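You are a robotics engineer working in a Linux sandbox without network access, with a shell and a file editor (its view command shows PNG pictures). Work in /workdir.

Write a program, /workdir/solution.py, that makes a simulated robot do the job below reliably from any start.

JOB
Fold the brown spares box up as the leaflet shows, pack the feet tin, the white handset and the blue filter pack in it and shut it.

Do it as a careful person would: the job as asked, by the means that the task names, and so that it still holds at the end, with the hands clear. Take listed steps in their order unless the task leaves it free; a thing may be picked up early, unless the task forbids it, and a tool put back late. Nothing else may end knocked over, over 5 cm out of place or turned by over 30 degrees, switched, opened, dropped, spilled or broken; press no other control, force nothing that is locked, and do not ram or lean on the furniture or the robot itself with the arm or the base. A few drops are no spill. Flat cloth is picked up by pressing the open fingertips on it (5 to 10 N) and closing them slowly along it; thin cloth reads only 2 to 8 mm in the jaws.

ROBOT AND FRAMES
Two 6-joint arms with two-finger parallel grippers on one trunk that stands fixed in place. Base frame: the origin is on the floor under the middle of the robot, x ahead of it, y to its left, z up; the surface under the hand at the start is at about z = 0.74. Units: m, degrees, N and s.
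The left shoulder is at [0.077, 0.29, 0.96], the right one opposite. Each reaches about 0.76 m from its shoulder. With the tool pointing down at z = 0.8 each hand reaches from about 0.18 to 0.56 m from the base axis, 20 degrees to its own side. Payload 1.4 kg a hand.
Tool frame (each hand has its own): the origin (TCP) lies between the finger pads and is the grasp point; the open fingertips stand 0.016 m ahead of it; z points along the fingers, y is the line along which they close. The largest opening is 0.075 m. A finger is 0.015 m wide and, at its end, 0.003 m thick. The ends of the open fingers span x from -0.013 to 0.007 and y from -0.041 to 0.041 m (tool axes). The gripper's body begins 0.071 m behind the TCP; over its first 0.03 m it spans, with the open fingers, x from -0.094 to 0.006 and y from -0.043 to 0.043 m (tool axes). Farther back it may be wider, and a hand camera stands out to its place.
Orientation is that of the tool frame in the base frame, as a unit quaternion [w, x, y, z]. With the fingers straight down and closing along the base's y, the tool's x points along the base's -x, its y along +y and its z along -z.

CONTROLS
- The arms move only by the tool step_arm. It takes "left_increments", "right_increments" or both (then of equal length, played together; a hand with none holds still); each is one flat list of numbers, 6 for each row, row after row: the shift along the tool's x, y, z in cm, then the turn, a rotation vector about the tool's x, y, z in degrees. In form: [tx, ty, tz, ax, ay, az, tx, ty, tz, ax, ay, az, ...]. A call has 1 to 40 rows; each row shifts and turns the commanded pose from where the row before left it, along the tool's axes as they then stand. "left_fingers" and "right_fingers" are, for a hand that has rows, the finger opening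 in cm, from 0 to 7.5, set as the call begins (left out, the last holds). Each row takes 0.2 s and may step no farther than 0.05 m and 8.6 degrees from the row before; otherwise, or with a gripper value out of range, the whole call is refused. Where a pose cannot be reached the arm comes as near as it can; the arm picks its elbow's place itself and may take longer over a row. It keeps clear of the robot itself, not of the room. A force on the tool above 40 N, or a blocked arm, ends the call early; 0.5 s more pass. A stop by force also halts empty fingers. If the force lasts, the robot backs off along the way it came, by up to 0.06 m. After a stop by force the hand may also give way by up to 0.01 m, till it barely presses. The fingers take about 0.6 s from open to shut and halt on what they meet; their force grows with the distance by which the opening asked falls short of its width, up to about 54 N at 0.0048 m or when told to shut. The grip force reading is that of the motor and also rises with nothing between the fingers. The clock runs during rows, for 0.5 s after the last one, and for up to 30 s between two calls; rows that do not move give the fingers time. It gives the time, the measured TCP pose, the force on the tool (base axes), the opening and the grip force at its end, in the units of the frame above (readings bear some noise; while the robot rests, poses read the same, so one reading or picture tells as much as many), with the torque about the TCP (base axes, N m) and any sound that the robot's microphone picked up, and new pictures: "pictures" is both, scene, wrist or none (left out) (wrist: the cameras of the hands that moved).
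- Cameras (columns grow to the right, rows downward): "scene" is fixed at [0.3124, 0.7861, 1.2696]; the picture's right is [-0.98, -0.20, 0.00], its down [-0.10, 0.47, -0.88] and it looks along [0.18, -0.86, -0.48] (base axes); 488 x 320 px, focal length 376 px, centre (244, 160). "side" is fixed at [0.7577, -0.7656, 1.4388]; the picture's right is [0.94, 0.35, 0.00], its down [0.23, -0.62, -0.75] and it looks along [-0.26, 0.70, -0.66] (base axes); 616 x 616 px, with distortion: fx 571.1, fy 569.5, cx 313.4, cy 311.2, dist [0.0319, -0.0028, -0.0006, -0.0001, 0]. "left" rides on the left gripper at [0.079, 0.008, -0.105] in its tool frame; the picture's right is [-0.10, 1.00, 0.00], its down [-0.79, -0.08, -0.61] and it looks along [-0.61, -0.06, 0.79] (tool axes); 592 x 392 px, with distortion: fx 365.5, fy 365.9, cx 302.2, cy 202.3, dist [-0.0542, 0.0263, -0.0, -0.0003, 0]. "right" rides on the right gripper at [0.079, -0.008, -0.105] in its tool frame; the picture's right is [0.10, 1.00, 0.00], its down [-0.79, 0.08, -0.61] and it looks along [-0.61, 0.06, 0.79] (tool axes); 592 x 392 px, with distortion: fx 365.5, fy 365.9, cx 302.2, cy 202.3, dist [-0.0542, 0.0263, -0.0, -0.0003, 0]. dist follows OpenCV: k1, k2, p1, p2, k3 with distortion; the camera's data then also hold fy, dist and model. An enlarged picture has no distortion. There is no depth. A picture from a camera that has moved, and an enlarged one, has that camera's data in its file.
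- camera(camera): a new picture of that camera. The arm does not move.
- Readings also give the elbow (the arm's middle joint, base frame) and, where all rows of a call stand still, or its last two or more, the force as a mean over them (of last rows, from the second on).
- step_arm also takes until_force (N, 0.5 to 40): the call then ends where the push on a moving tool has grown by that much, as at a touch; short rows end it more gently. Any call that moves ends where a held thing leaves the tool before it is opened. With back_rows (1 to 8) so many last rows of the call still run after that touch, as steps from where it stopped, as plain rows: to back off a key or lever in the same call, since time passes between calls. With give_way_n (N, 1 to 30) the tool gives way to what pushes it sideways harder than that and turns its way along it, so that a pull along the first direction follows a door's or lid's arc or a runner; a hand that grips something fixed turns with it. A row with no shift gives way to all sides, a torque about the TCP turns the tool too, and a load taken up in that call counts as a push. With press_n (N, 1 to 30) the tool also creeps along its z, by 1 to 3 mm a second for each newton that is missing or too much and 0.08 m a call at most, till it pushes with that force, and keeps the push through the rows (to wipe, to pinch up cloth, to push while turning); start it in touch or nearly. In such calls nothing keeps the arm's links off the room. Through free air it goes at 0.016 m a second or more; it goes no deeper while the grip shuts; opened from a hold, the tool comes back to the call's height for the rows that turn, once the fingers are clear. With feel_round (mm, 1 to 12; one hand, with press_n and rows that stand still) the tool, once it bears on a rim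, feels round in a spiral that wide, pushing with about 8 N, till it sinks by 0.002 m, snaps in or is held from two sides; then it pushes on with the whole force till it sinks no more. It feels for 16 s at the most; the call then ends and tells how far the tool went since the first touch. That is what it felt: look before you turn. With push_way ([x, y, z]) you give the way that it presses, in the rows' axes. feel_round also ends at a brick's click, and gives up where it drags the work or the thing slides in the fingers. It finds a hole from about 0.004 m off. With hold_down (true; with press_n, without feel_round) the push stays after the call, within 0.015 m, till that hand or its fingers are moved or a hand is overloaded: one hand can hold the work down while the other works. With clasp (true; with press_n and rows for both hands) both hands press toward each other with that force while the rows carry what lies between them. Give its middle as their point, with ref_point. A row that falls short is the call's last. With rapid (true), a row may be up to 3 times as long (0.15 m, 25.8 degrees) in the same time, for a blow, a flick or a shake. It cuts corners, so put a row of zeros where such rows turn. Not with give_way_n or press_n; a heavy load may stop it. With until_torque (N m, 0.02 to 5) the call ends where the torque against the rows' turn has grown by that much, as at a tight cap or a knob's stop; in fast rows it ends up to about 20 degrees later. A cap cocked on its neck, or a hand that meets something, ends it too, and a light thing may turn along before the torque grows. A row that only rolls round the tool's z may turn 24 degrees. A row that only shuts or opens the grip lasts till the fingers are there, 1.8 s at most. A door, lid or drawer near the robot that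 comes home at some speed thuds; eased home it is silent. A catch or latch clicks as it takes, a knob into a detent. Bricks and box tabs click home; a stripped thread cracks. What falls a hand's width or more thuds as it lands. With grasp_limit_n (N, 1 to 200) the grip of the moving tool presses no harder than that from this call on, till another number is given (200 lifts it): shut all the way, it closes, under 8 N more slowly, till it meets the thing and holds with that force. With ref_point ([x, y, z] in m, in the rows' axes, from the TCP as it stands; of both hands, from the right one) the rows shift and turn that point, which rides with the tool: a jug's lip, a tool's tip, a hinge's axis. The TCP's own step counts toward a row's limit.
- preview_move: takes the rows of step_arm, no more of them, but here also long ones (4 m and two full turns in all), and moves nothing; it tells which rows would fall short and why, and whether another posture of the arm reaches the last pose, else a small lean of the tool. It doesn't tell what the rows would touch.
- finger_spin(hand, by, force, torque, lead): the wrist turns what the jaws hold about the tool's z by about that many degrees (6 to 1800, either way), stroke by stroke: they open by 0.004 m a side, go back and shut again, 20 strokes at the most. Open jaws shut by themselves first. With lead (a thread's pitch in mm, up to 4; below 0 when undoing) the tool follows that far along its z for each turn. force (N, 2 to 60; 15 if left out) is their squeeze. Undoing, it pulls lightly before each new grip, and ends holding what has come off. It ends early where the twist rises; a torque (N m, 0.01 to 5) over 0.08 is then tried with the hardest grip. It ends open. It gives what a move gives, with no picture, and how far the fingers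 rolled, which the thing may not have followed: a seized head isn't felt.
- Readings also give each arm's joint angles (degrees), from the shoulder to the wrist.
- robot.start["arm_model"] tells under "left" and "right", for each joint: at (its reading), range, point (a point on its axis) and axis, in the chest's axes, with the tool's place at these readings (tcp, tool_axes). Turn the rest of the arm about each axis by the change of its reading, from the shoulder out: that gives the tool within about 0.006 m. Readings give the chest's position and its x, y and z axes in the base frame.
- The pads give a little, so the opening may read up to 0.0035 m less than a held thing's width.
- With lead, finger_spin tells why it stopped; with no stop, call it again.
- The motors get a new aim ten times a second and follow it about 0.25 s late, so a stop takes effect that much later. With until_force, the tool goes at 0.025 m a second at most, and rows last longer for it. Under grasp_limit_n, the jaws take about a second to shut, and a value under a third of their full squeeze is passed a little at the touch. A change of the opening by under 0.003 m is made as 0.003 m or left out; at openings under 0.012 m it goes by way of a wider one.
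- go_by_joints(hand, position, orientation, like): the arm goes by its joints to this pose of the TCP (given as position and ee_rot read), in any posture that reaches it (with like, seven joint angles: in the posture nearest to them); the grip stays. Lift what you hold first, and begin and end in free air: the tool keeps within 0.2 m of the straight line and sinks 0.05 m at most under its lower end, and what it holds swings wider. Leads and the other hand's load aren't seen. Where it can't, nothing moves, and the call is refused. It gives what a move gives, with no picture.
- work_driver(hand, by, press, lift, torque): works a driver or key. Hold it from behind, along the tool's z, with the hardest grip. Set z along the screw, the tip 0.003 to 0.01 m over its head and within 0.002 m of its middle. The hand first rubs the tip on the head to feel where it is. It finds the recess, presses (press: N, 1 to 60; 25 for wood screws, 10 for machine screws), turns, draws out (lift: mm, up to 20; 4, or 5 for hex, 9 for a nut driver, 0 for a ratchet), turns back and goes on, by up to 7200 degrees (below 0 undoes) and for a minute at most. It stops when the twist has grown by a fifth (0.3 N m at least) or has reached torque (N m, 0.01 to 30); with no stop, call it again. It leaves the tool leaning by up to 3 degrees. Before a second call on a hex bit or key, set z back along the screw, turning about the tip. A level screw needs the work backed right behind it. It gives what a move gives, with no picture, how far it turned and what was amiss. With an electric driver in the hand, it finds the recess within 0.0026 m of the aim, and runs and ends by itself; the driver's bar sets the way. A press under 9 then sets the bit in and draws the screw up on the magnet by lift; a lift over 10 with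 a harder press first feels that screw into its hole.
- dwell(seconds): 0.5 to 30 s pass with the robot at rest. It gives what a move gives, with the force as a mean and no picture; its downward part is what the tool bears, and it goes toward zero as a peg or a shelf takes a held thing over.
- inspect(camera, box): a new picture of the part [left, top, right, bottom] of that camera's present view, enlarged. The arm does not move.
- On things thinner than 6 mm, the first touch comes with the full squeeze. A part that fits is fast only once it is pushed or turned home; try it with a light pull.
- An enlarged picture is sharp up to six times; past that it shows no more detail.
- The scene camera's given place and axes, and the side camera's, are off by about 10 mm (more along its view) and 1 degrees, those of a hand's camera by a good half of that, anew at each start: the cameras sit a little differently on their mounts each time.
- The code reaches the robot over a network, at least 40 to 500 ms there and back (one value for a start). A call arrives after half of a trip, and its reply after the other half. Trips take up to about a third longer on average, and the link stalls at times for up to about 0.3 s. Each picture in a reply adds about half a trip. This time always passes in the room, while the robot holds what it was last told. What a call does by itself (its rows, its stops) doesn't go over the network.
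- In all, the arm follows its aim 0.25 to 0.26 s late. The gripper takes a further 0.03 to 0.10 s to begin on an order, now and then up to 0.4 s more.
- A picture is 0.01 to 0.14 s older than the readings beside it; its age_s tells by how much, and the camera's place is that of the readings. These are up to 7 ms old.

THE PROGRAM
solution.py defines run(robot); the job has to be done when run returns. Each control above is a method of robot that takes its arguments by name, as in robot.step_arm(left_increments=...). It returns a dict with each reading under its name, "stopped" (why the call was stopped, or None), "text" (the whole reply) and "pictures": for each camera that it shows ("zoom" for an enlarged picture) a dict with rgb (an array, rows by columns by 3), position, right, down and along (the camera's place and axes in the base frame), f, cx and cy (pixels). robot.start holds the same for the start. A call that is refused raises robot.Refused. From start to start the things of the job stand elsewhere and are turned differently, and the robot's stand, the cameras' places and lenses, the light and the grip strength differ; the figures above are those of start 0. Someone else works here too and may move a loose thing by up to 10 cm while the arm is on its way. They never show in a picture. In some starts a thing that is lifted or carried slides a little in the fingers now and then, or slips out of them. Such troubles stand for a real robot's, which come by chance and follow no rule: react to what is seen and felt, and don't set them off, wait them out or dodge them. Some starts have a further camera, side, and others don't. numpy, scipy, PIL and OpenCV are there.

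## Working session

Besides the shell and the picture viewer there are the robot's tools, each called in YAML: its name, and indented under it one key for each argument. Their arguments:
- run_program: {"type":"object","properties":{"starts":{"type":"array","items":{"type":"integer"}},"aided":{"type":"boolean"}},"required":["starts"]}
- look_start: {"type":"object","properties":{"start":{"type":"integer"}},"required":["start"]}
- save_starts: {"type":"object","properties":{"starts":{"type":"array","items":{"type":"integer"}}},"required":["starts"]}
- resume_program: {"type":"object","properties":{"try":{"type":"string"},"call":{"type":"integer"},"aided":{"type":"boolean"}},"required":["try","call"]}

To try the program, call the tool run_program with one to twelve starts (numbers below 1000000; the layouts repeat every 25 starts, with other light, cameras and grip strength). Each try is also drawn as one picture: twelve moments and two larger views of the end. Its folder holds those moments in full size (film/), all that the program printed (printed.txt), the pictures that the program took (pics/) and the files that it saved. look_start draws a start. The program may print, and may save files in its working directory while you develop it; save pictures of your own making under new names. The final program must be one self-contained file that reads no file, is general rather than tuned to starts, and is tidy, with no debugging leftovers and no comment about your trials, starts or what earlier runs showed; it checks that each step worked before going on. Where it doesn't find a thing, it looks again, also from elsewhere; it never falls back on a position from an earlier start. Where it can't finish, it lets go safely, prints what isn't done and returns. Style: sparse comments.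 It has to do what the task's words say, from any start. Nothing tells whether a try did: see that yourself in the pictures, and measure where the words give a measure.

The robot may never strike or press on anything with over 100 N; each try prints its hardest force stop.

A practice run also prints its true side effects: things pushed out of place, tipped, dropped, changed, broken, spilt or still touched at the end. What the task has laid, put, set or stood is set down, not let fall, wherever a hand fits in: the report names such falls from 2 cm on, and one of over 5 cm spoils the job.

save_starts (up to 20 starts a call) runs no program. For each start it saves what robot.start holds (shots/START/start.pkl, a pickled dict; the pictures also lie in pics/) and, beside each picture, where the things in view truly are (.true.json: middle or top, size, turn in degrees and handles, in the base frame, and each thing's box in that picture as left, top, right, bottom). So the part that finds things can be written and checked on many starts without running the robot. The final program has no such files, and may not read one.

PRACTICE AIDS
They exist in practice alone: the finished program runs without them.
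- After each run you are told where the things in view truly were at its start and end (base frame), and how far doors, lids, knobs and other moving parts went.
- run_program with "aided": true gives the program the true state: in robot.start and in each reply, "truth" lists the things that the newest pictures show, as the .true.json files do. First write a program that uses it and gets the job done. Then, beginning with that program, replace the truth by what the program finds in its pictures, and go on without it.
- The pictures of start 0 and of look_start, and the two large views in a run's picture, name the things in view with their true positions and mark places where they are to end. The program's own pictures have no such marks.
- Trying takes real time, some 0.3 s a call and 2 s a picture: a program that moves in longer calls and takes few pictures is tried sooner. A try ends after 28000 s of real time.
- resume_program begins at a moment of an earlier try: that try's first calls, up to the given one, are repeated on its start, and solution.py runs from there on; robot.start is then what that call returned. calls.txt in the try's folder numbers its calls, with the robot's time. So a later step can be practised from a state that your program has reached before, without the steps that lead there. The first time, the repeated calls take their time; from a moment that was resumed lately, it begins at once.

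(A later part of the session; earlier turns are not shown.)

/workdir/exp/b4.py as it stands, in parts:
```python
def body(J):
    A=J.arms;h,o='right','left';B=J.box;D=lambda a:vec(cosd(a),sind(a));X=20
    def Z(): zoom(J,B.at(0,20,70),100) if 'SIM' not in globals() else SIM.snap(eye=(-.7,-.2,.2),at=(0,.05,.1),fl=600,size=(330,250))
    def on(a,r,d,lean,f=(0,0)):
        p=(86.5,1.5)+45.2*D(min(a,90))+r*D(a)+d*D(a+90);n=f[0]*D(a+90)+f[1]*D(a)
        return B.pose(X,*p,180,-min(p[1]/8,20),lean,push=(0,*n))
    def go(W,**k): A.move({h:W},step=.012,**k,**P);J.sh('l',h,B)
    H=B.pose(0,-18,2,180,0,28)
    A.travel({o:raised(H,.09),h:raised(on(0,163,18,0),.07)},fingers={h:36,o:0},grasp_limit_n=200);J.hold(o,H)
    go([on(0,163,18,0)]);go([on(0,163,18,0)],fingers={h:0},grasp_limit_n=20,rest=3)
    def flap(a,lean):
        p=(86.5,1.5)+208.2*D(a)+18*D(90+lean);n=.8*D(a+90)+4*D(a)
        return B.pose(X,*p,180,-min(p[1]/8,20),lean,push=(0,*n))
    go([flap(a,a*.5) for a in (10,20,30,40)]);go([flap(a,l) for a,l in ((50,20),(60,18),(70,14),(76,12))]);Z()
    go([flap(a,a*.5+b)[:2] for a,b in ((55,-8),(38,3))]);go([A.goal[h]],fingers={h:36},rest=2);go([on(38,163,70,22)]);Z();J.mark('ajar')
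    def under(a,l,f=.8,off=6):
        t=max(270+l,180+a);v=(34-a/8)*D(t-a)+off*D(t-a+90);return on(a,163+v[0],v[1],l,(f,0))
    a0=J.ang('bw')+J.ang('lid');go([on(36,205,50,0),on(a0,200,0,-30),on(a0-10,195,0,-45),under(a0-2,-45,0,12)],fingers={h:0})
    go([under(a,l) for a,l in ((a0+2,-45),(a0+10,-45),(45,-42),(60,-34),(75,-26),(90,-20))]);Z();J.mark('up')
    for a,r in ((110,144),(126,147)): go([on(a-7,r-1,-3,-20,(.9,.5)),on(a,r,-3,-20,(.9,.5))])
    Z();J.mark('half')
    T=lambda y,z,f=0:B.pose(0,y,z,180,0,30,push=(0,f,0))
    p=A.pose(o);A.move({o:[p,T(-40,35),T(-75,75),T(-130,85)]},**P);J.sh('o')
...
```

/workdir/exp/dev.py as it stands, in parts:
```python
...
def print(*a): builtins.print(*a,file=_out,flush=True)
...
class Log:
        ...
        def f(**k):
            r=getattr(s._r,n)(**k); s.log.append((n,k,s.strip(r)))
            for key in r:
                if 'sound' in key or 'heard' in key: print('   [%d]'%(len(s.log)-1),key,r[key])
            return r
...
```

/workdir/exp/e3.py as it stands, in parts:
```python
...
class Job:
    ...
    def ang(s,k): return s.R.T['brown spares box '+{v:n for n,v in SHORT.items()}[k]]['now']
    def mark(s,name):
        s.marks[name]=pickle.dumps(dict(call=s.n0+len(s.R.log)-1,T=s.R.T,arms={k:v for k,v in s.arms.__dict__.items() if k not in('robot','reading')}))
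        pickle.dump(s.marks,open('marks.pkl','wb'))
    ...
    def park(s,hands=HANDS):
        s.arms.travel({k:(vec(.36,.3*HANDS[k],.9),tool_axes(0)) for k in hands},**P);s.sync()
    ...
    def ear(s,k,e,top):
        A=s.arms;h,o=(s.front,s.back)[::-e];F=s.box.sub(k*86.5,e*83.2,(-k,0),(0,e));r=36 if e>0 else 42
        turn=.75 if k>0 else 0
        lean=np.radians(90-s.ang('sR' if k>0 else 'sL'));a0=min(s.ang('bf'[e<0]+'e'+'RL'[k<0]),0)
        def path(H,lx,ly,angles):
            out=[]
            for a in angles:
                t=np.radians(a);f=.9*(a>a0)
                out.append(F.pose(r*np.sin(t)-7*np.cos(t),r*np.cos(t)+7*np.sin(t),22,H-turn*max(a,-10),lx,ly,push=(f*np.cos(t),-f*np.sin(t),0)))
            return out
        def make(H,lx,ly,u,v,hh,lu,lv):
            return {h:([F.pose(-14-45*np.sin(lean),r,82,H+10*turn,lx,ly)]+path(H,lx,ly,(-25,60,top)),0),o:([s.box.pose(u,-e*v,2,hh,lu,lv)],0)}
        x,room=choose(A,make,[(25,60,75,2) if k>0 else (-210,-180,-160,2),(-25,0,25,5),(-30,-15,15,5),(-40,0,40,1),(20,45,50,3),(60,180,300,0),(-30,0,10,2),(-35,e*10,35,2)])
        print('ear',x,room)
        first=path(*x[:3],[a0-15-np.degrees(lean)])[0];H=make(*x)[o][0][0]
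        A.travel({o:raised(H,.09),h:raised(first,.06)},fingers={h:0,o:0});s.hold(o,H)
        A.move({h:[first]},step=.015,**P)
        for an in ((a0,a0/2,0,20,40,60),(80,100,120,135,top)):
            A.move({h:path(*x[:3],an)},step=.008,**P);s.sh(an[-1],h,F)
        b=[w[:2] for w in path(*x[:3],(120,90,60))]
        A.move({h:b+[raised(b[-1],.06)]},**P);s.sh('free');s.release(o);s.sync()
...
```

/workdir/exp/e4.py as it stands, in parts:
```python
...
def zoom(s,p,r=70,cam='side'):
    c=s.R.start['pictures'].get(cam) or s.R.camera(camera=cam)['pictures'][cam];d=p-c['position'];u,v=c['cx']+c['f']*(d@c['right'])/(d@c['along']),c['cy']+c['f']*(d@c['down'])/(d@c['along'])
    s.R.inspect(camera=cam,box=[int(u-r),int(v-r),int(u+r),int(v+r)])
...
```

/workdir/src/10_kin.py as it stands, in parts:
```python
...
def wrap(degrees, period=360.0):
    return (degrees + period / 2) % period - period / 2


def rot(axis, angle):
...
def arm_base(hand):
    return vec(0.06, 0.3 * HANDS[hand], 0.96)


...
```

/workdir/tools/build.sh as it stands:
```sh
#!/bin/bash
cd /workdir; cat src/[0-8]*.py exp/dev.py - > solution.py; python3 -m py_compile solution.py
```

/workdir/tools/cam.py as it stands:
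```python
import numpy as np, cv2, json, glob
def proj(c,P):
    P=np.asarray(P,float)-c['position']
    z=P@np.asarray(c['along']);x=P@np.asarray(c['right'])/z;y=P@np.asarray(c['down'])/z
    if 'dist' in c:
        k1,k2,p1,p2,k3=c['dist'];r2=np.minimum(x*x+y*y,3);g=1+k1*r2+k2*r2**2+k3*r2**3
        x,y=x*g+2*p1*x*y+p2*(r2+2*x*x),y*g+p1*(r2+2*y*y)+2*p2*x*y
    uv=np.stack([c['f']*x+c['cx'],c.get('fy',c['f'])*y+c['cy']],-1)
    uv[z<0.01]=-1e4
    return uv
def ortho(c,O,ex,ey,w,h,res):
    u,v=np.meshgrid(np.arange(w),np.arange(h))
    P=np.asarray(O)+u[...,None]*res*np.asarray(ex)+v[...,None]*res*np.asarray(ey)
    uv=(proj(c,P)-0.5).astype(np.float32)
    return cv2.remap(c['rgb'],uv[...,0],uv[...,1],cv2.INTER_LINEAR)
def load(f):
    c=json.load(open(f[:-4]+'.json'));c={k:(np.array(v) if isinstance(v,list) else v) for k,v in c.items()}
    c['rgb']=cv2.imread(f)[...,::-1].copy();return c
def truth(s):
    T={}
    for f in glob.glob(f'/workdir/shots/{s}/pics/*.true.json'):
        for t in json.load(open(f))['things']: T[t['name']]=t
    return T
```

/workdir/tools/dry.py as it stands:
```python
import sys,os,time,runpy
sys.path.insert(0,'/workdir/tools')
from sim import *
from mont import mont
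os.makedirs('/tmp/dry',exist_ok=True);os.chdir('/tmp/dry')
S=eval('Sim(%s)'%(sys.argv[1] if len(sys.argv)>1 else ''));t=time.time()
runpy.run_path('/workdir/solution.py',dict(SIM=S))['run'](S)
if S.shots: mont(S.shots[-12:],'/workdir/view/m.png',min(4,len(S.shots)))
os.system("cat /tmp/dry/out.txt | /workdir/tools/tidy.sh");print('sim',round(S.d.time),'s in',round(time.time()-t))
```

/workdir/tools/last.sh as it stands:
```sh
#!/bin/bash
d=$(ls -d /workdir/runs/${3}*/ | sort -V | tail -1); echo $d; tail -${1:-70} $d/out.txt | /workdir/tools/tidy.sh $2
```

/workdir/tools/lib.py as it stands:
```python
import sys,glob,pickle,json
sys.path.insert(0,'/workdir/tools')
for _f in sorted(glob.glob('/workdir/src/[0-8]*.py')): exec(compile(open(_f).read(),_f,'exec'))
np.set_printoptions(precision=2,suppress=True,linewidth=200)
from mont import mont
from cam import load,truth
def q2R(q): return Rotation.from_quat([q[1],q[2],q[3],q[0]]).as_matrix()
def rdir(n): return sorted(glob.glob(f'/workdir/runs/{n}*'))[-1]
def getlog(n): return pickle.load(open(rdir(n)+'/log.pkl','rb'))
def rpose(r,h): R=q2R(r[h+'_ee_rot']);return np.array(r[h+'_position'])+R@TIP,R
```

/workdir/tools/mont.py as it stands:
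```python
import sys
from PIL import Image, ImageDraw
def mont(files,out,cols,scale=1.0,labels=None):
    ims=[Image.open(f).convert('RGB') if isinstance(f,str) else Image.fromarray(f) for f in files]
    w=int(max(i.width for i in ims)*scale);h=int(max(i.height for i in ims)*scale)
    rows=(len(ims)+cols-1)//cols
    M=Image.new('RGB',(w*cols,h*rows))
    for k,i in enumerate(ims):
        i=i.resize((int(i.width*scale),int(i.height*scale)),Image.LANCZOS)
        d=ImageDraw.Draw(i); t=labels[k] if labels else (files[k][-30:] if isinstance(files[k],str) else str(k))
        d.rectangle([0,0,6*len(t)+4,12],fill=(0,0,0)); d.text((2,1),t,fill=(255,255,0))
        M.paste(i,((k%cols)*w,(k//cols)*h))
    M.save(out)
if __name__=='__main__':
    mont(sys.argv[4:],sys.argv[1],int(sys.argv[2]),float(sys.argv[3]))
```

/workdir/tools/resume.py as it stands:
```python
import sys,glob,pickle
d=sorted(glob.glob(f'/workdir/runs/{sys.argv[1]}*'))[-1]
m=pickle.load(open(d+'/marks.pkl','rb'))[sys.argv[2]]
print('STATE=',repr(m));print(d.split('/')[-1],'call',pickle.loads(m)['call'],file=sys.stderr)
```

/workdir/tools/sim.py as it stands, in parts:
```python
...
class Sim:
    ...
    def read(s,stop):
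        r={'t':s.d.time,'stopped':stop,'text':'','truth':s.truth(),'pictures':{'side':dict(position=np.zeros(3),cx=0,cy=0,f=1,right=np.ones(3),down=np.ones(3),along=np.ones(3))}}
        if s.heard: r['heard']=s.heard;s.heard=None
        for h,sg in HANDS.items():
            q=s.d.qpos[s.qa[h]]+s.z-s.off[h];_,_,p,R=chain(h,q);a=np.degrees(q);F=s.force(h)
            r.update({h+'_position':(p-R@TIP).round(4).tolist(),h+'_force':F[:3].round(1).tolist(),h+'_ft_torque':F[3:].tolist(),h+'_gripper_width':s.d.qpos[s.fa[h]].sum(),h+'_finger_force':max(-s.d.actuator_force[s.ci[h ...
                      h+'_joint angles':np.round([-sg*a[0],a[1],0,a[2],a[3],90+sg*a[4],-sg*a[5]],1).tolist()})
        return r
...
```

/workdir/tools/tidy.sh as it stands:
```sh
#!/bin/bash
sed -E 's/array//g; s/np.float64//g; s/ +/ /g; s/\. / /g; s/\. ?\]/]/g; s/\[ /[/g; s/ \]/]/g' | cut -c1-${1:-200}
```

resume_program:
  try: "043_start0"
  call: 708
  aided: true

```text
start 0: the program ran to its end; ended at 808 s after 74 calls; force stops 0; side effects: none; picture: runs/045_start0/film.png
truly, at the start (base frame, m): brown spares box middle [0.451, -0.047, 0.742], turned -158.0 degrees; feet tin middle [0.399, 0.304, 0.752], turned -49.0 degrees; brown spares box inside top [0.451, -0.048, 0.744], turned -158.0 degrees; white handset middle [0.643, 0.059, 0.748], turned 117.0 degrees; blue filter pack middle [0.663, -0.431, 0.75], turned -158.0 degrees; brown spares box right back ear middle [0.39, -0.188, 0.742], turned to -0.0 degrees (shut 90.0, open 0.0); brown spares box inner wall middle [0.391, 0.102, 0.742], turned to -0.0 degrees (shut 90.0, open 0.0); brown spares box right side middle [0.349, -0.088, 0.742], turned to 0.1 degrees (shut 90.0, open 0.0); brown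 spares box wall top middle [0.4, 0.079, 0.742], turned to -0.0 degrees (shut 90.0, open 0.0); brown spares box right front ear middle [0.308, 0.016, 0.742], turned to 0.0 degrees (shut 90.0, open 0.0); brown spares box front wall middle [0.41, 0.055, 0.742], turned to -0.0 degrees (shut 90.0, open 0.0); brown spares box right lid wing middle [0.44, -0.285, 0.742], turned to 0.0 degrees (shut 90.0, open 0.0); brown spares box back wall middle [0.492, -0.148, 0.742], turned to 0.0 degrees (shut 90.0, open 0.0); brown spares box left front ear middle [0.51, 0.098, 0.743], turned to -0.0 degrees (shut 90.0, open 0.0); brown spares box lid middle [0.531, -0.245, 0.742], turned to -0.0 degrees (shut 90.0, open 0.0); brown spares box left back ear middle [0.592, -0.107, 0.743], turned to -0.0 degrees (shut 90.0, open 0.0)
truly, at the end (base frame, m): brown spares box middle [0.368, 0.035, 0.741], turned 177.0 degrees; feet tin middle [0.399, 0.304, 0.752], turned -49.0 degrees; brown spares box inside top [0.368, 0.033, 0.743], turned 177.0 degrees; white handset middle [0.643, 0.059, 0.748], turned 117.0 degrees; blue filter pack middle [0.663, -0.431, 0.75], turned -158.0 degrees; brown spares box lid flap middle [0.354, -0.226, 0.856], turned to 64.1 degrees (shut 90.0, open 0.0); brown spares box lid middle [0.357, -0.163, 0.791], turned to 31.8 degrees (shut 90.0, open 0.0); brown spares box left lid wing middle [0.441, -0.16, 0.807], turned to 87.3 degrees (shut 90.0, open 0.0); brown spares box right lid wing middle [0.275, -0.151, 0.807], turned to 85.7 degrees (shut 90.0, open 0.0); brown spares box wall top middle [0.372, 0.118, 0.787], turned to 86.8 degrees (shut 90.0, open 0.0); brown spares box front wall middle [0.372, 0.122, 0.764], turned to 89.3 degrees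 (shut 90.0, open 0.0); brown spares box right front ear middle [0.314, 0.121, 0.765], turned to 89.6 degrees (shut 90.0, open 0.0); brown spares box inner wall middle [0.372, 0.114, 0.765], turned to 92.3 degrees (shut 90.0, open 0.0); folded orange t-shirt middle [0.433, -0.508, 0.771], turned -89.0 degrees; folded orange t-shirt middle [0.431, -0.505, 0.75], turned -91.0 degrees; brown spares box back wall middle [0.362, -0.074, 0.743], turned to 3.5 degrees (shut 90.0, open 0.0)
truly, parts that move: brown spares box right back ear turns from 90 (shut) to 0 (open) degrees: -0 at the start, -0 to 80 on the way, 78.3 at the end; brown spares box inner wall turns from 90 (shut) to 0 (open) degrees: -0 at the start, -0 to 92.3 on the way, 92.3 at the end; brown spares box right side turns from 90 (shut) to 0 (open) degrees: 0.1 at the start, 0.1 to 89.1 on the way, 88.9 at the end; brown spares box wall top turns from 90 (shut) to 0 (open) degrees: -0 at the start, -0 to 89.4 on the way, 86.8 at the end; brown spares box right front ear turns from 90 (shut) to 0 (open) degrees: 0 at the start, 0 to 89.6 on the way, 89.6 at the end; brown spares box front wall turns from 90 (shut) to 0 (open) degrees: -0 at the start, -0 to 89.3 on the way, 89.3 at the end; brown spares box right lid wing turns from 90 (shut) to 0 (open) degrees: 0 at the start, 0 to 85.7 on the way, 85.7 at the end; brown spares box back wall turns from 90 (shut) to 0 (open) degrees: 0 at the start, 0 to 5.8 on the way, 3.5 at the end
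```

```bash
cd /workdir; tools/last.sh 40
```

```text
/workdir/runs/045_start0/
10 l [19.9 293.4 19.9] w36 [-0.4 0.1 1.4] box=0.371,0.036,179 sR=89 sL=89 feR=90 feL=90 beR=78 beL=75 fw=89 wt=89 iw=90 wR=86 wL=87 fl=94
12 l [20.4 295.1 18.8] w2 [0.5 0.5 4.2] fl=91
14 l [24.6 237.4 147.6] w3 [0.7 -0.5 -4.5] box=0.369,0.035,177 beL=76 lid=30 fl=62
16 l [23.7 136.4 214.4] w3 [0.7 3 -7.8] box=0.368,0.035,177 tilt4 beR=79 beL=79 wt=87 iw=92 lid=59 fl=16
20 l [27.8 239.7 142.9] w3 [1.4 -1.3 0.6] box=0.368,0.035,177 beR=78 beL=81 lid=33 fl=65
22 l [21.6 244.3 143.4] w36 [-0.5 -0.7 1.8] lid=23 fl=64
24 l [19.3 205.9 184.1] w36 [1.5 2.1 -1.8] bw=6
28 l [22.5 260.7 64.6] w0 [-1 1.7 -1.2] lid=27
30 l [18.8 88.2 189.1] w0 [1.2 3.6 0.3] beR=79 lid=79
34 l [22.7 36.3 184.3] w0 [2.2 1.5 -1.4] beR=78 bw=3 lid=32
36 l [22.9 -2.8 168.3] w0 [1.7 2.3 -0.6] 
40 o bw=4
42 l [22.6 -23.5 145.2] w0 [1.1 2.5 -0.1] 
44 l [22.1 -39.9 120.1] w0 [3.3 2.4 -0.1] 
46 l [21.1 -50.8 93.2] w0 [3.1 2.5 0.3] 
48 tuck [0.8 -66 73.1] w0 [1.9 -1.5 0.5] 
52 tuck [0.7 -66 55.9] w0 [-0.3 -0 1.4] 
54 l [21.7 -57.6 63.1] w0 [1.7 2.1 -0.3] 
58 l [20.7 -64.3 57.5] w0 [2.7 2.8 0] 
60 l [20.4 -59.5 47] w0 [2.4 1.9 0.2] 
64 5 [20.3 -58.8 46.5] w0 [1.2 0.9 0.5] 
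66 10 [24.7 -47.1 24.4] w0 [0.1 -0.1 1.5] 
68 16 [28.4 -36.4 6.6] w0 [0.3 -0.6 10.8] 
box=0.368,0.035,177 sR=89 sL=89 feR=90 feL=90 beR=78 beL=81 fw=89 wt=87 iw=92 bw=4 lid=32 wR=86 wL=87 fl=64
```

```bash
cd /workdir
python3 - <<'E'
s=open('exp/e3.py').read()
s=s.replace("(-40,0,40,1),(20,45,50,3)","(-20,0,20,1),(10,25,28,3)")
s=s.replace("(80,100,120,135,top)","(80,100,120,135,150,top)")
open('exp/e3.py','w').write(s)
s=open('exp/b4.py').read()
s=s.replace("def body(J):\n","def body(J):\n    if J.ang('beR')<85: J.ear(1,1,178);J.ear(-1,1,172);J.park();J.mark('bears')\n")
s=s.replace("((50,20),(60,18),(70,14),(76,12))","((50,22),(58,22),(65,20))").replace("((55,-8),(38,3))","((48,-3),(30,7))").replace("on(38,163,70,22)","on(30,163,70,22)")
open('exp/b4.py','w').write(s)
E
cat exp/e3.py exp/e4.py exp/b4.py | tools/build.sh; python3 tools/dry.py "box=(.371,.036,179),mu=(.8,.5,1),latch=True,pre={'side':152,'ear':147,'wing':160,'flap':168}" | cut -c1-130 | sed 's/\[[^]]*\]//g' | head -20| tr '\n' '|'; (python3 tools/resume.py 043 wall; cat exp/e3.py exp/e4.py exp/b4.py) | tools/build.sh
```

```text
ear  25.975306417978082|12 60  w-3  box=0.373,0.037,178 tilt2 sR=89 sL=88 feR=90 feL=90 beR=81 beL=81 fw=90 wt=90 iw=91 wR=89 |14 178  w-3  box=0.374,0.037,178 tilt2 beR=176|16 free box=0.375,0.038,178 tilt1 beR=101|ear  25.68010926495176|30 60  w-3  box=0.375,0.038,177 sL=89 fl=93|32 172  w-3  box=0.375,0.038,178 beL=166|34 free beL=94|48 l  w36  |50 l  w2  fl=90|52 l  w3  box=0.374,0.037,177 beR=100 bw=33 lid=8 fl=67|54 l  w2  box=0.373,0.037,176 bw=58 fl=44|56 l  w2  bw=28 lid=1 fl=83|58 l  w36  bw=19 lid=-2 fl=85|60 l  w36  |62 l  w-3  |64 l  w-2  bw=82 lid=10|66 l  w-2  bw=91 lid=19|68 l  w-2  lid=35|70 o box=0.373,0.037,176 tilt1|043_start0 call 708
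```

resume_program:
  try: "043_start0"
  call: 708
  aided: true

```text
start 0: the program ran to its end; ended at 862 s after 112 calls; force stops 0; side effects: none; picture: runs/046_start0/film.png
truly, at the start (base frame, m): brown spares box middle [0.451, -0.047, 0.742], turned -158.0 degrees; feet tin middle [0.399, 0.304, 0.752], turned -49.0 degrees; brown spares box inside top [0.451, -0.048, 0.744], turned -158.0 degrees; white handset middle [0.643, 0.059, 0.748], turned 117.0 degrees; blue filter pack middle [0.663, -0.431, 0.75], turned -158.0 degrees; brown spares box right back ear middle [0.39, -0.188, 0.742], turned to -0.0 degrees (shut 90.0, open 0.0); brown spares box inner wall middle [0.391, 0.102, 0.742], turned to -0.0 degrees (shut 90.0, open 0.0); brown spares box right side middle [0.349, -0.088, 0.742], turned to 0.1 degrees (shut 90.0, open 0.0); brown spares box wall top middle [0.4, 0.079, 0.742], turned to -0.0 degrees (shut 90.0, open 0.0); brown spares box right front ear middle [0.308, 0.016, 0.742], turned to 0.0 degrees (shut 90.0, open 0.0); brown spares box front wall middle [0.41, 0.055, 0.742], turned to -0.0 degrees (shut 90.0, open 0.0); brown spares box right lid wing middle [0.44, -0.285, 0.742], turned to 0.0 degrees (shut 90.0, open 0.0); brown spares box back wall middle [0.492, -0.148, 0.742], turned to 0.0 degrees (shut 90.0, open 0.0); brown spares box left front ear middle [0.51, 0.098, 0.743], turned to -0.0 degrees (shut 90.0, open 0.0); brown spares box lid middle [0.531, -0.245, 0.742], turned to -0.0 degrees (shut 90.0, open 0.0); brown spares box left back ear middle [0.592, -0.107, 0.743], turned to -0.0 degrees (shut 90.0, open 0.0)
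truly, at the end (base frame, m): brown spares box middle [0.375, 0.045, 0.741], turned 167.0 degrees; feet tin middle [0.399, 0.304, 0.752], turned -49.0 degrees; brown spares box inside top [0.375, 0.044, 0.743], turned 167.0 degrees; white handset middle [0.643, 0.059, 0.748], turned 117.0 degrees; blue filter pack middle [0.663, -0.431, 0.75], turned -158.0 degrees; brown spares box wall top middle [0.394, 0.127, 0.786], turned to 92.1 degrees (shut 90.0, open 0.0); brown spares box right front ear middle [0.337, 0.14, 0.764], turned to 89.6 degrees (shut 90.0, open 0.0); brown spares box front wall middle [0.395, 0.13, 0.764], turned to 89.4 degrees (shut 90.0, open 0.0); brown spares box lid middle [0.346, -0.078, 0.853], turned to 44.0 degrees (shut 90.0, open 0.0); brown spares box inner wall middle [0.393, 0.123, 0.764], turned to 87.0 degrees (shut 90.0, open 0.0); brown spares box lid flap middle [0.349, -0.066, 0.936], turned to 87.0 degrees (shut 90.0, open 0.0); brown spares box left lid wing middle [0.431, -0.08, 0.857], turned to 84.6 degrees (shut 90.0, open 0.0); folded orange t-shirt middle [0.433, -0.508, 0.771], turned -89.0 degrees; folded orange t-shirt middle [0.431, -0.505, 0.75], turned -91.0 degrees; brown spares box right lid wing middle [0.269, -0.042, 0.857], turned to 86.1 degrees (shut 90.0, open 0.0); brown spares box right side middle [0.291, 0.065, 0.764], turned to 89.5 degrees (shut 90.0, open 0.0)
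truly, parts that move: brown spares box right back ear turns from 90 (shut) to 0 (open) degrees: -0 at the start, -0 to 171.9 on the way, 88.5 at the end; brown spares box inner wall turns from 90 (shut) to 0 (open) degrees: -0 at the start, -0 to 89.7 on the way, 87 at the end; brown spares box right side turns from 90 (shut) to 0 (open) degrees: 0.1 at the start, 0.1 to 89.5 on the way, 89.5 at the end; brown spares box wall top turns from 90 (shut) to 0 (open) degrees: -0 at the start, -0 to 92.5 on the way, 92.1 at the end; brown spares box right front ear turns from 90 (shut) to 0 (open) degrees: 0 at the start, 0 to 90 on the way, 89.6 at the end; brown spares box front wall turns from 90 (shut) to 0 (open) degrees: -0 at the start, -0 to 90.6 on the way, 89.4 at the end; brown spares box right lid wing turns from 90 (shut) to 0 (open) degrees: 0 at the start, 0 to 87.6 on the way, 86.1 at the end; brown spares box back wall turns from 90 (shut) to 0 (open) degrees: 0 at the start, 0 to 90.7 on the way, 90.6 at the end
```

```bash
cd /workdir; tools/last.sh 44
```

```text
/workdir/runs/046_start0/
ear [45.5 6.8 -30 -20 19.4 200.4 -6.5 35] 26.31699219384845
12 60 [33.1 18.5 26.6] w0 [-1.9 0.6 0.1] box=0.371,0.037,178 sR=90 sL=90 feR=90 feL=90 beR=78 beL=75 fw=90 wt=92 iw=87 wR=86 wL=87 fl=94
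14 178 [11.2 -37.6 22.3] w0 [2 -0.6 -0.5] box=0.370,0.038,177 beR=172
16 free beR=92
ear [-180 0 -15 0 25 180 0 10] 29.72104938708307
30 60 [32.1 21.3 18.5] w0 [-3.2 -1.6 -0.9] fw=89
32 172 [28.3 -20.2 26.4] w0 [7 5.7 4.1] sL=89 beL=169
34 free beL=94
48 l [21.3 293.9 19.7] w36 [-0.9 1.1 0.7] 
50 l [21.1 294.8 18.9] w2 [0.8 1 3.7] fl=90
52 l [23 239.6 150.6] w3 [1.3 0.2 -2.8] box=0.369,0.038,176 lid=11 fl=66
54 l [23.4 169.5 205.5] w3 [-0.1 1.4 -5.9] bw=57 lid=10 fl=41
58 l [26.1 260.1 123.6] w3 [1.2 -0.5 0.1] box=0.368,0.038,176 lid=2 fl=80
60 l [22 260.4 122.1] w36 [1.4 -0.3 1.4] lid=-1
62 l [19.6 229.8 163.8] w36 [-0.7 -0.3 -1.5] bw=19
66 l [22.2 269.7 26.4] w0 [-2.1 1.3 -1.2] 
68 l [21 91.6 187.7] w0 [2.6 2.3 -1.4] bw=82 lid=10
72 l [21.4 41.6 182.4] w0 [2.1 2.8 0.1] bw=91 lid=19
74 l [21.8 6 165.6] w0 [2.4 4.7 -1.1] lid=35
78 o box=0.369,0.046,174 lid=32
80 l [18.7 -21 148.8] w0 [2 3.5 0.1] box=0.370,0.048,174 lid=44
82 l [16.7 -41.5 124.5] w0 [1.3 2.8 0.9] box=0.371,0.050,174 lid=57 wR=87
84 l [19.5 -50.7 97.7] w0 [2.7 2.8 0.6] lid=68
86 tuck [4 -72.9 68.4] w0 [2.9 -2.5 -1.1] box=0.370,0.050,174 fl=127
90 tuck [2.8 -74.9 48.2] w0 [-0.8 -2.3 -0.4] box=0.370,0.046,172 lid=76 fl=119
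92 l [19.7 -54.1 71.6] w0 [2.6 4.6 3.8] box=0.369,0.044,172 lid=80 fl=118
96 l [16.7 -66.3 61.7] w0 [3.3 3.2 0.7] box=0.370,0.054,170 lid=84 wR=88 wL=88 fl=94
98 l [19.1 -63.6 49.4] w0 [2.5 2.5 0.7] box=0.369,0.052,170 lid=90 fl=91
102 5 [19.5 -63.6 49.5] w0 [-0.1 -0.4 2.4] 
104 10 [19.3 -62 45.9] w0 [-0.4 -0.4 8.8] box=0.369,0.051,171 sL=90 lid=92 fl=89
106 16 [18.7 -62.3 46.6] w0 [-0.4 1.2 16.5] 
box=0.375,0.045,167 sR=90 sL=90 feR=90 feL=90 beR=88 beL=94 fw=89 wt=92 iw=87 bw=91 lid=44 wR=86 wL=85 fl=87
```

```bash
cd /workdir
ls view | head -30; ls runs/003_start11/pics runs/004_start1/pics | grep zoom.png; ls runs/046_start0/pics | grep zoom.png
```

```text
a.png
b.png
blank.png
c.png
d.png
m.png
001_zoom.png
002_zoom.png
003_zoom.png
004_zoom.png
005_zoom.png
006_zoom.png
007_zoom.png
008_zoom.png
077_zoom.png
078_zoom.png
823_zoom.png
831_zoom.png
837_zoom.png
843_zoom.png
855_zoom.png
867_zoom.png
879_zoom.png
```

```bash
cd /workdir; python3 - <<'E'
exec(open('/workdir/tools/lib.py').read())
fs=sorted(glob.glob('runs/00[34]*/pics/*zoom.png'))
ims=[cv2.imread(f)[...,::-1] for f in fs];print([(f[5:],i.shape) for f,i in zip(fs,ims)])
mont([cv2.resize(i,(240,200),interpolation=cv2.INTER_AREA) for i in ims],'view/m.png',5)
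E
```

```text
[('003_start11/pics/001_zoom.png', (616, 616, 3)), ('003_start11/pics/002_zoom.png', (616, 616, 3)), ('003_start11/pics/003_zoom.png', (616, 616, 3)), ('003_start11/pics/004_zoom.png', (616, 616, 3)), ('003_start11/pics/005_zoom.png', (616, 616, 3)), ('003_start11/pics/006_zoom.png', (616, 616, 3)), ('003_start11/pics/007_zoom.png', (320, 488, 3)), ('003_start11/pics/008_zoom.png', (320, 488, 3)), ('004_start1/pics/077_zoom.png', (393, 592, 3)), ('004_start1/pics/078_zoom.png', (393, 592, 3))]
```

View /workdir/view/m.png

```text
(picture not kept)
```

```bash
cd /workdir
cat tools/cam.py tools/mont.py tools/pnp2.py; ls shots/0/pics; for i in $(seq 0 24); do ls shots/$i/pics | grep -c side.png; done | tr '\n' ' '
```

```text
import numpy as np, cv2, json, glob
def proj(c,P):
    P=np.asarray(P,float)-c['position']
    z=P@np.asarray(c['along']);x=P@np.asarray(c['right'])/z;y=P@np.asarray(c['down'])/z
    if 'dist' in c:
        k1,k2,p1,p2,k3=c['dist'];r2=np.minimum(x*x+y*y,3);g=1+k1*r2+k2*r2**2+k3*r2**3
        x,y=x*g+2*p1*x*y+p2*(r2+2*x*x),y*g+p1*(r2+2*y*y)+2*p2*x*y
    uv=np.stack([c['f']*x+c['cx'],c.get('fy',c['f'])*y+c['cy']],-1)
    uv[z<0.01]=-1e4
    return uv
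def ortho(c,O,ex,ey,w,h,res):
    u,v=np.meshgrid(np.arange(w),np.arange(h))
    P=np.asarray(O)+u[...,None]*res*np.asarray(ex)+v[...,None]*res*np.asarray(ey)
    uv=(proj(c,P)-0.5).astype(np.float32)
    return cv2.remap(c['rgb'],uv[...,0],uv[...,1],cv2.INTER_LINEAR)
def load(f):
    c=json.load(open(f[:-4]+'.json'));c={k:(np.array(v) if isinstance(v,list) else v) for k,v in c.items()}
    c['rgb']=cv2.imread(f)[...,::-1].copy();return c
def truth(s):
    T={}
    for f in glob.glob(f'/workdir/shots/{s}/pics/*.true.json'):
        for t in json.load(open(f))['things']: T[t['name']]=t
    return T
import sys
from PIL import Image, ImageDraw
def mont(files,out,cols,scale=1.0,labels=None):
    ims=[Image.open(f).convert('RGB') if isinstance(f,str) else Image.fromarray(f) for f in files]
    w=int(max(i.width for i in ims)*scale);h=int(max(i.height for i in ims)*scale)
    rows=(len(ims)+cols-1)//cols
    M=Image.new('RGB',(w*cols,h*rows))
    for k,i in enumerate(ims):
        i=i.resize((int(i.width*scale),int(i.height*scale)),Image.LANCZOS)
        d=ImageDraw.Draw(i); t=labels[k] if labels else (files[k][-30:] if isinstance(files[k],str) else str(k))
        d.rectangle([0,0,6*len(t)+4,12],fill=(0,0,0)); d.text((2,1),t,fill=(255,255,0))
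        M.paste(i,((k%cols)*w,(k//cols)*h))
    M.save(out)
if __name__=='__main__':
    mont(sys.argv[4:],sys.argv[1],int(sys.argv[2]),float(sys.argv[3]))
src=open('tools/pnp1.py').read();exec(src[:src.index('for run in')])
for run in('005_start0','005_start7'):
  L=pickle.load(open(f'runs/{run}/log.pkl','rb'));c0,Rb=boxpose(L[0][2]['truth'])
  for h in SIDE:
    rs=[r for n,k,r in L if h+'_increments' in k and k.get('pictures')];V=[]
    for r,f in zip(rs,sorted(glob.glob(f'runs/{run}/pics/*_{h}.png'))[1:]):
        c=load(f);Rc=np.array([c['right'],c['down'],c['along']]).T;tcp=np.array(r[h+'_position']);Rt=q2R(r[h+'_ee_rot']);D=edgepts(c);q=ik(h,tcp,Rt)
        if D is not None:V.append((q,Rt.T@(c['position']-tcp),Rt.T@Rc,D,grav(h,q),np.sign(ik(h,*r['cmd'][h])-q)))
    b=[.08]*6+[.006]*3+[.012]*3;e_=1e-6
    for name,sig in(('base',b+[e_]*12+[.02]*3+[e_]*3),('+sag',b+[.01]*6+[e_]*6+[.02]*3+[e_]*3),('+back',b+[.01]*12+[.02]*3+[e_]*3),('+tilt',b+[.01]*12+[.02]*6)):
        sig=np.array(sig)
        def res(z):
            x=z*sig;o_=[]
            for q,pc,Rc,D,g,sg in V:
                p,R=fk(h,q+x[:6]+x[12:18]*g+x[18:24]*sg);Tb=Rot.from_rotvec([x[28],x[29],0]).as_matrix();bb=np.array([.06,.3*SIDE[h],.9]);p=bb+Tb@(p-bb);R=Tb@R
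                o=p+x[24:27]+R@(pc+x[6:9]);d=(D*[1,1,1+x[27]])@(R@Rot.from_rotvec(x[9:12]).as_matrix()@Rc).T
                s=(c0[2]-o[2])/np.minimum(d[:,2],-.05);P=((o+d*s[:,None]-c0)@Rb)[:,:2];i=tree.query(P)[1];e=P-S[i]
                o_.append(np.where(np.linalg.norm(e,axis=1)<.003,(e*N[i]).sum(1),np.sign((e*N[i]).sum(1))*np.linalg.norm(e,axis=1))/s*365)
            return np.concatenate(o_)
        z=np.zeros(30) if name=='base' else x/sig
        for fs in([30]*4+[10]*4+[3]*4 if name=='base' else [])+[2,2,1,1,1,1]:
            r=res(z);J=np.array([(res(z+np.eye(30)[i]*1e-3)-r)/1e-3 for i in range(30)]).T;w=.2/(fs*fs+r*r)*(abs(J).max(1)<500)
            z=z-np.linalg.solve(J.T@(J*w[:,None])+np.eye(30),J.T@(w*r)+z)
        x=z*sig
        print(run[-1],h,name,round(np.log1p(r*r).sum()/2),np.median(abs(r)).round(2),'dq',np.degrees(x[:6]),'cam',x[6:9]*1000,np.degrees(x[9:12]),'sag',np.degrees(x[13:17]).round(2).tolist(),'bl',np.degrees(x[18:24]).round(2).tolist(),x[24:]*1000)
000_left.json
000_left.png
000_left.true.json
000_right.json
000_right.png
000_right.true.json
000_scene.json
000_scene.png
000_scene.true.json
000_side.json
000_side.png
000_side.true.json
1 1 1 1 1 1 1 1 1 1 1 1 1 1 1 1 1 1 1 1 1 1 1 1 1 
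```

```bash
cd /workdir; cat > /tmp/a.py <<'E'
exec(open('/workdir/tools/lib.py').read())
from cam import ortho
ims=[];res=.0042;W,H=int(1.35/res),int(.72/res)
px=lambda x,y:(int((.6-y)/res),int((.86-x)/res))
for s in range(25):
    im=ortho(load(f'shots/{s}/pics/000_side.png'),(.86,.6,.74),(0,-1,0),(-1,0,0),W,H,res);b=ortho(load(f'shots/{s}/pics/000_scene.png'),(.86,.6,.74),(0,-1,0),(-1,0,0),W,H,res)
    im=np.where(im.sum(2,keepdims=True)==0,b,im).copy();T=truth(s);m=1 if abs(T['brown spares box']['yaw'])>90 else -1
    cv2.rectangle(im,px(.39-.132,m*(.05+.186)),px(.39+.132,m*(.05-.331)),(0,255,0),1)
    for x in (.2,.3): cv2.line(im,px(x,.6),px(x,.56),(255,255,0));cv2.line(im,px(x,-.71),px(x,-.75),(255,255,0))
    ims.append(im)
mont(ims,'view/m.png',5)
E
python3 /tmp/a.py
```

```text
(no output)
```

View /workdir/view/m.png

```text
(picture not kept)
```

```bash
cd /workdir; cat > /tmp/a.py <<'E'
exec(open('/workdir/tools/lib.py').read())
from cam import proj
for n,h in (('feet tin','left'),('white handset','left'),('blue filter pack','right')):
    o=[]
    for s in range(25):
        t=truth(s).get(n)
        if t: d=np.array(t['centre'])-arm_base(h);o.append(f"{s}:{np.hypot(*d[:2])*100:.0f}"+('' if 'tin' in n else f"/{wrap(t['yaw']+90-np.degrees(np.arctan2(d[1],d[0])),180):.0f}"))
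    print(n,t['size'] if t else '',' '.join(o))
S={k:[] for k in('card','shirt','pack','handset','tin','table')}
for s in range(25):
    T=truth(s);b=T['brown spares box'];Rb=rot(2,np.radians(b['yaw']))
    for cam in ('left','right'):
        c=load(f'shots/{s}/pics/000_{cam}.png');L=np.log(cv2.GaussianBlur(c['rgb'],(0,0),1.)+6.);F=np.dstack([L.mean(2),L[...,0]-L[...,2],2*L[...,1]-L[...,0]-L[...,2]])
        def at(P):
            uv=proj(c,P).astype(int);uv=uv[(uv>0).all(1)&(uv<(592,392)).all(1)];v=F[uv[:,1],uv[:,0]];return v[v[:,0]>3.7]
        g=at(np.random.uniform((.3,-.4,.74),(.7,.5,.74),(3000,3)));g=g[g[:,0]>np.percentile(g[:,0],70)];t=np.median(g,0);S['table'].append(t)
        for k,n,r in (('card','brown spares box',.06),('shirt','folded orange t-shirt',.05)):
            if n in T:
                v=at(np.array(T[n]['centre'])+np.random.uniform(-r,r,(300,3))*(1,1,0))
                if len(v)>80: S[k].append(np.median(v,0)-t)
for k,v in S.items():
    if v: print(k,len(v),*np.percentile(v,[0,10,50,90,100],0).T)
print([np.round(pickle.load(open(f'shots/{s}/start.pkl','rb'))['left_position'],2).tolist() for s in range(0,25,3)])
for s in (0,7,13):
    r=pickle.load(open(f'shots/{s}/start.pkl','rb'));c=r['pictures']['left'];print({k:v for k,v in c.items() if k!='rgb'} if s==0 else (c['f'],c['cx'],c['rgb'].shape))
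E
python3 /tmp/a.py
```

```text
feet tin [0.055, 0.055, 0.024] 0:34 1:34 2:29 3:40 4:40 5:47 6:35 7:50 8:35 9:53 10:17 11:57 12:49 13:33 14:32 15:34 16:42 17:23 18:31 19:36 20:19 21:35 22:32 23:44 24:27
white handset [0.038, 0.115, 0.017] 0:63/49 1:42/-18 2:51/51 3:34/-6 4:51/80 5:26/-16 6:56/-56 7:50/46 8:52/-34 9:62/-72 10:36/56 11:35/4 12:31/-16 13:50/43 14:54/9 15:46/1 16:65/-37 17:41/-25 18:46/-38 19:48/48 20:36/-2 21:49/-7 22:49/10 23:43/12 24:43/-79
blue filter pack [0.045, 0.07, 0.02] 0:62/-56 1:54/89 2:66/-40 3:55/6 4:50/-77 5:59/9 6:69/-49 7:68/80 8:62/-36 9:69/24 10:58/-9 11:62/-90 12:60/59 13:56/49 14:60/-13 15:58/58 16:64/-58 17:65/38 18:56/-78 19:60/-24 20:57/-44 21:70/90 22:46/-15 23:67/-65 24:68/41
card 49 [-1.39 -0.55 -0.38 -0.25 -0.14] [0.13 0.41 0.44 0.48 0.49] [0.   0.07 0.07 0.09 0.11]
table 50 [4.81 4.89 5.07 5.25 5.39] [0.06 0.1  0.17 0.24 0.29] [-0.04 -0.03  0.01  0.04  0.1 ]
[[0.31, 0.12, 0.95], [0.31, 0.26, 0.98], [0.31, 0.25, 1.0], [0.34, 0.21, 0.95], [0.32, 0.28, 0.95], [0.38, 0.19, 0.95], [0.35, 0.18, 0.95], [0.3, 0.34, 0.95], [0.32, 0.23, 1.01]]
{'position': array([0.23, 0.13, 1.05]), 'right': array([ 0.11,  0.99, -0.  ]), 'down': array([ 0.78, -0.08,  0.62]), 'along': array([ 0.62, -0.07, -0.78]), 'f': 365.5, 'cx': 302.2, 'cy': 202.3, 'fy': 365.9, 'dist': array([-0.05,  0.03, -0.  , -0.  ,  0.  ]), 'model': 'radial', 'age_s': 0.042}
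(365.5, 302.2, (392, 592, 3))
(365.5, 302.2, (392, 592, 3))
```

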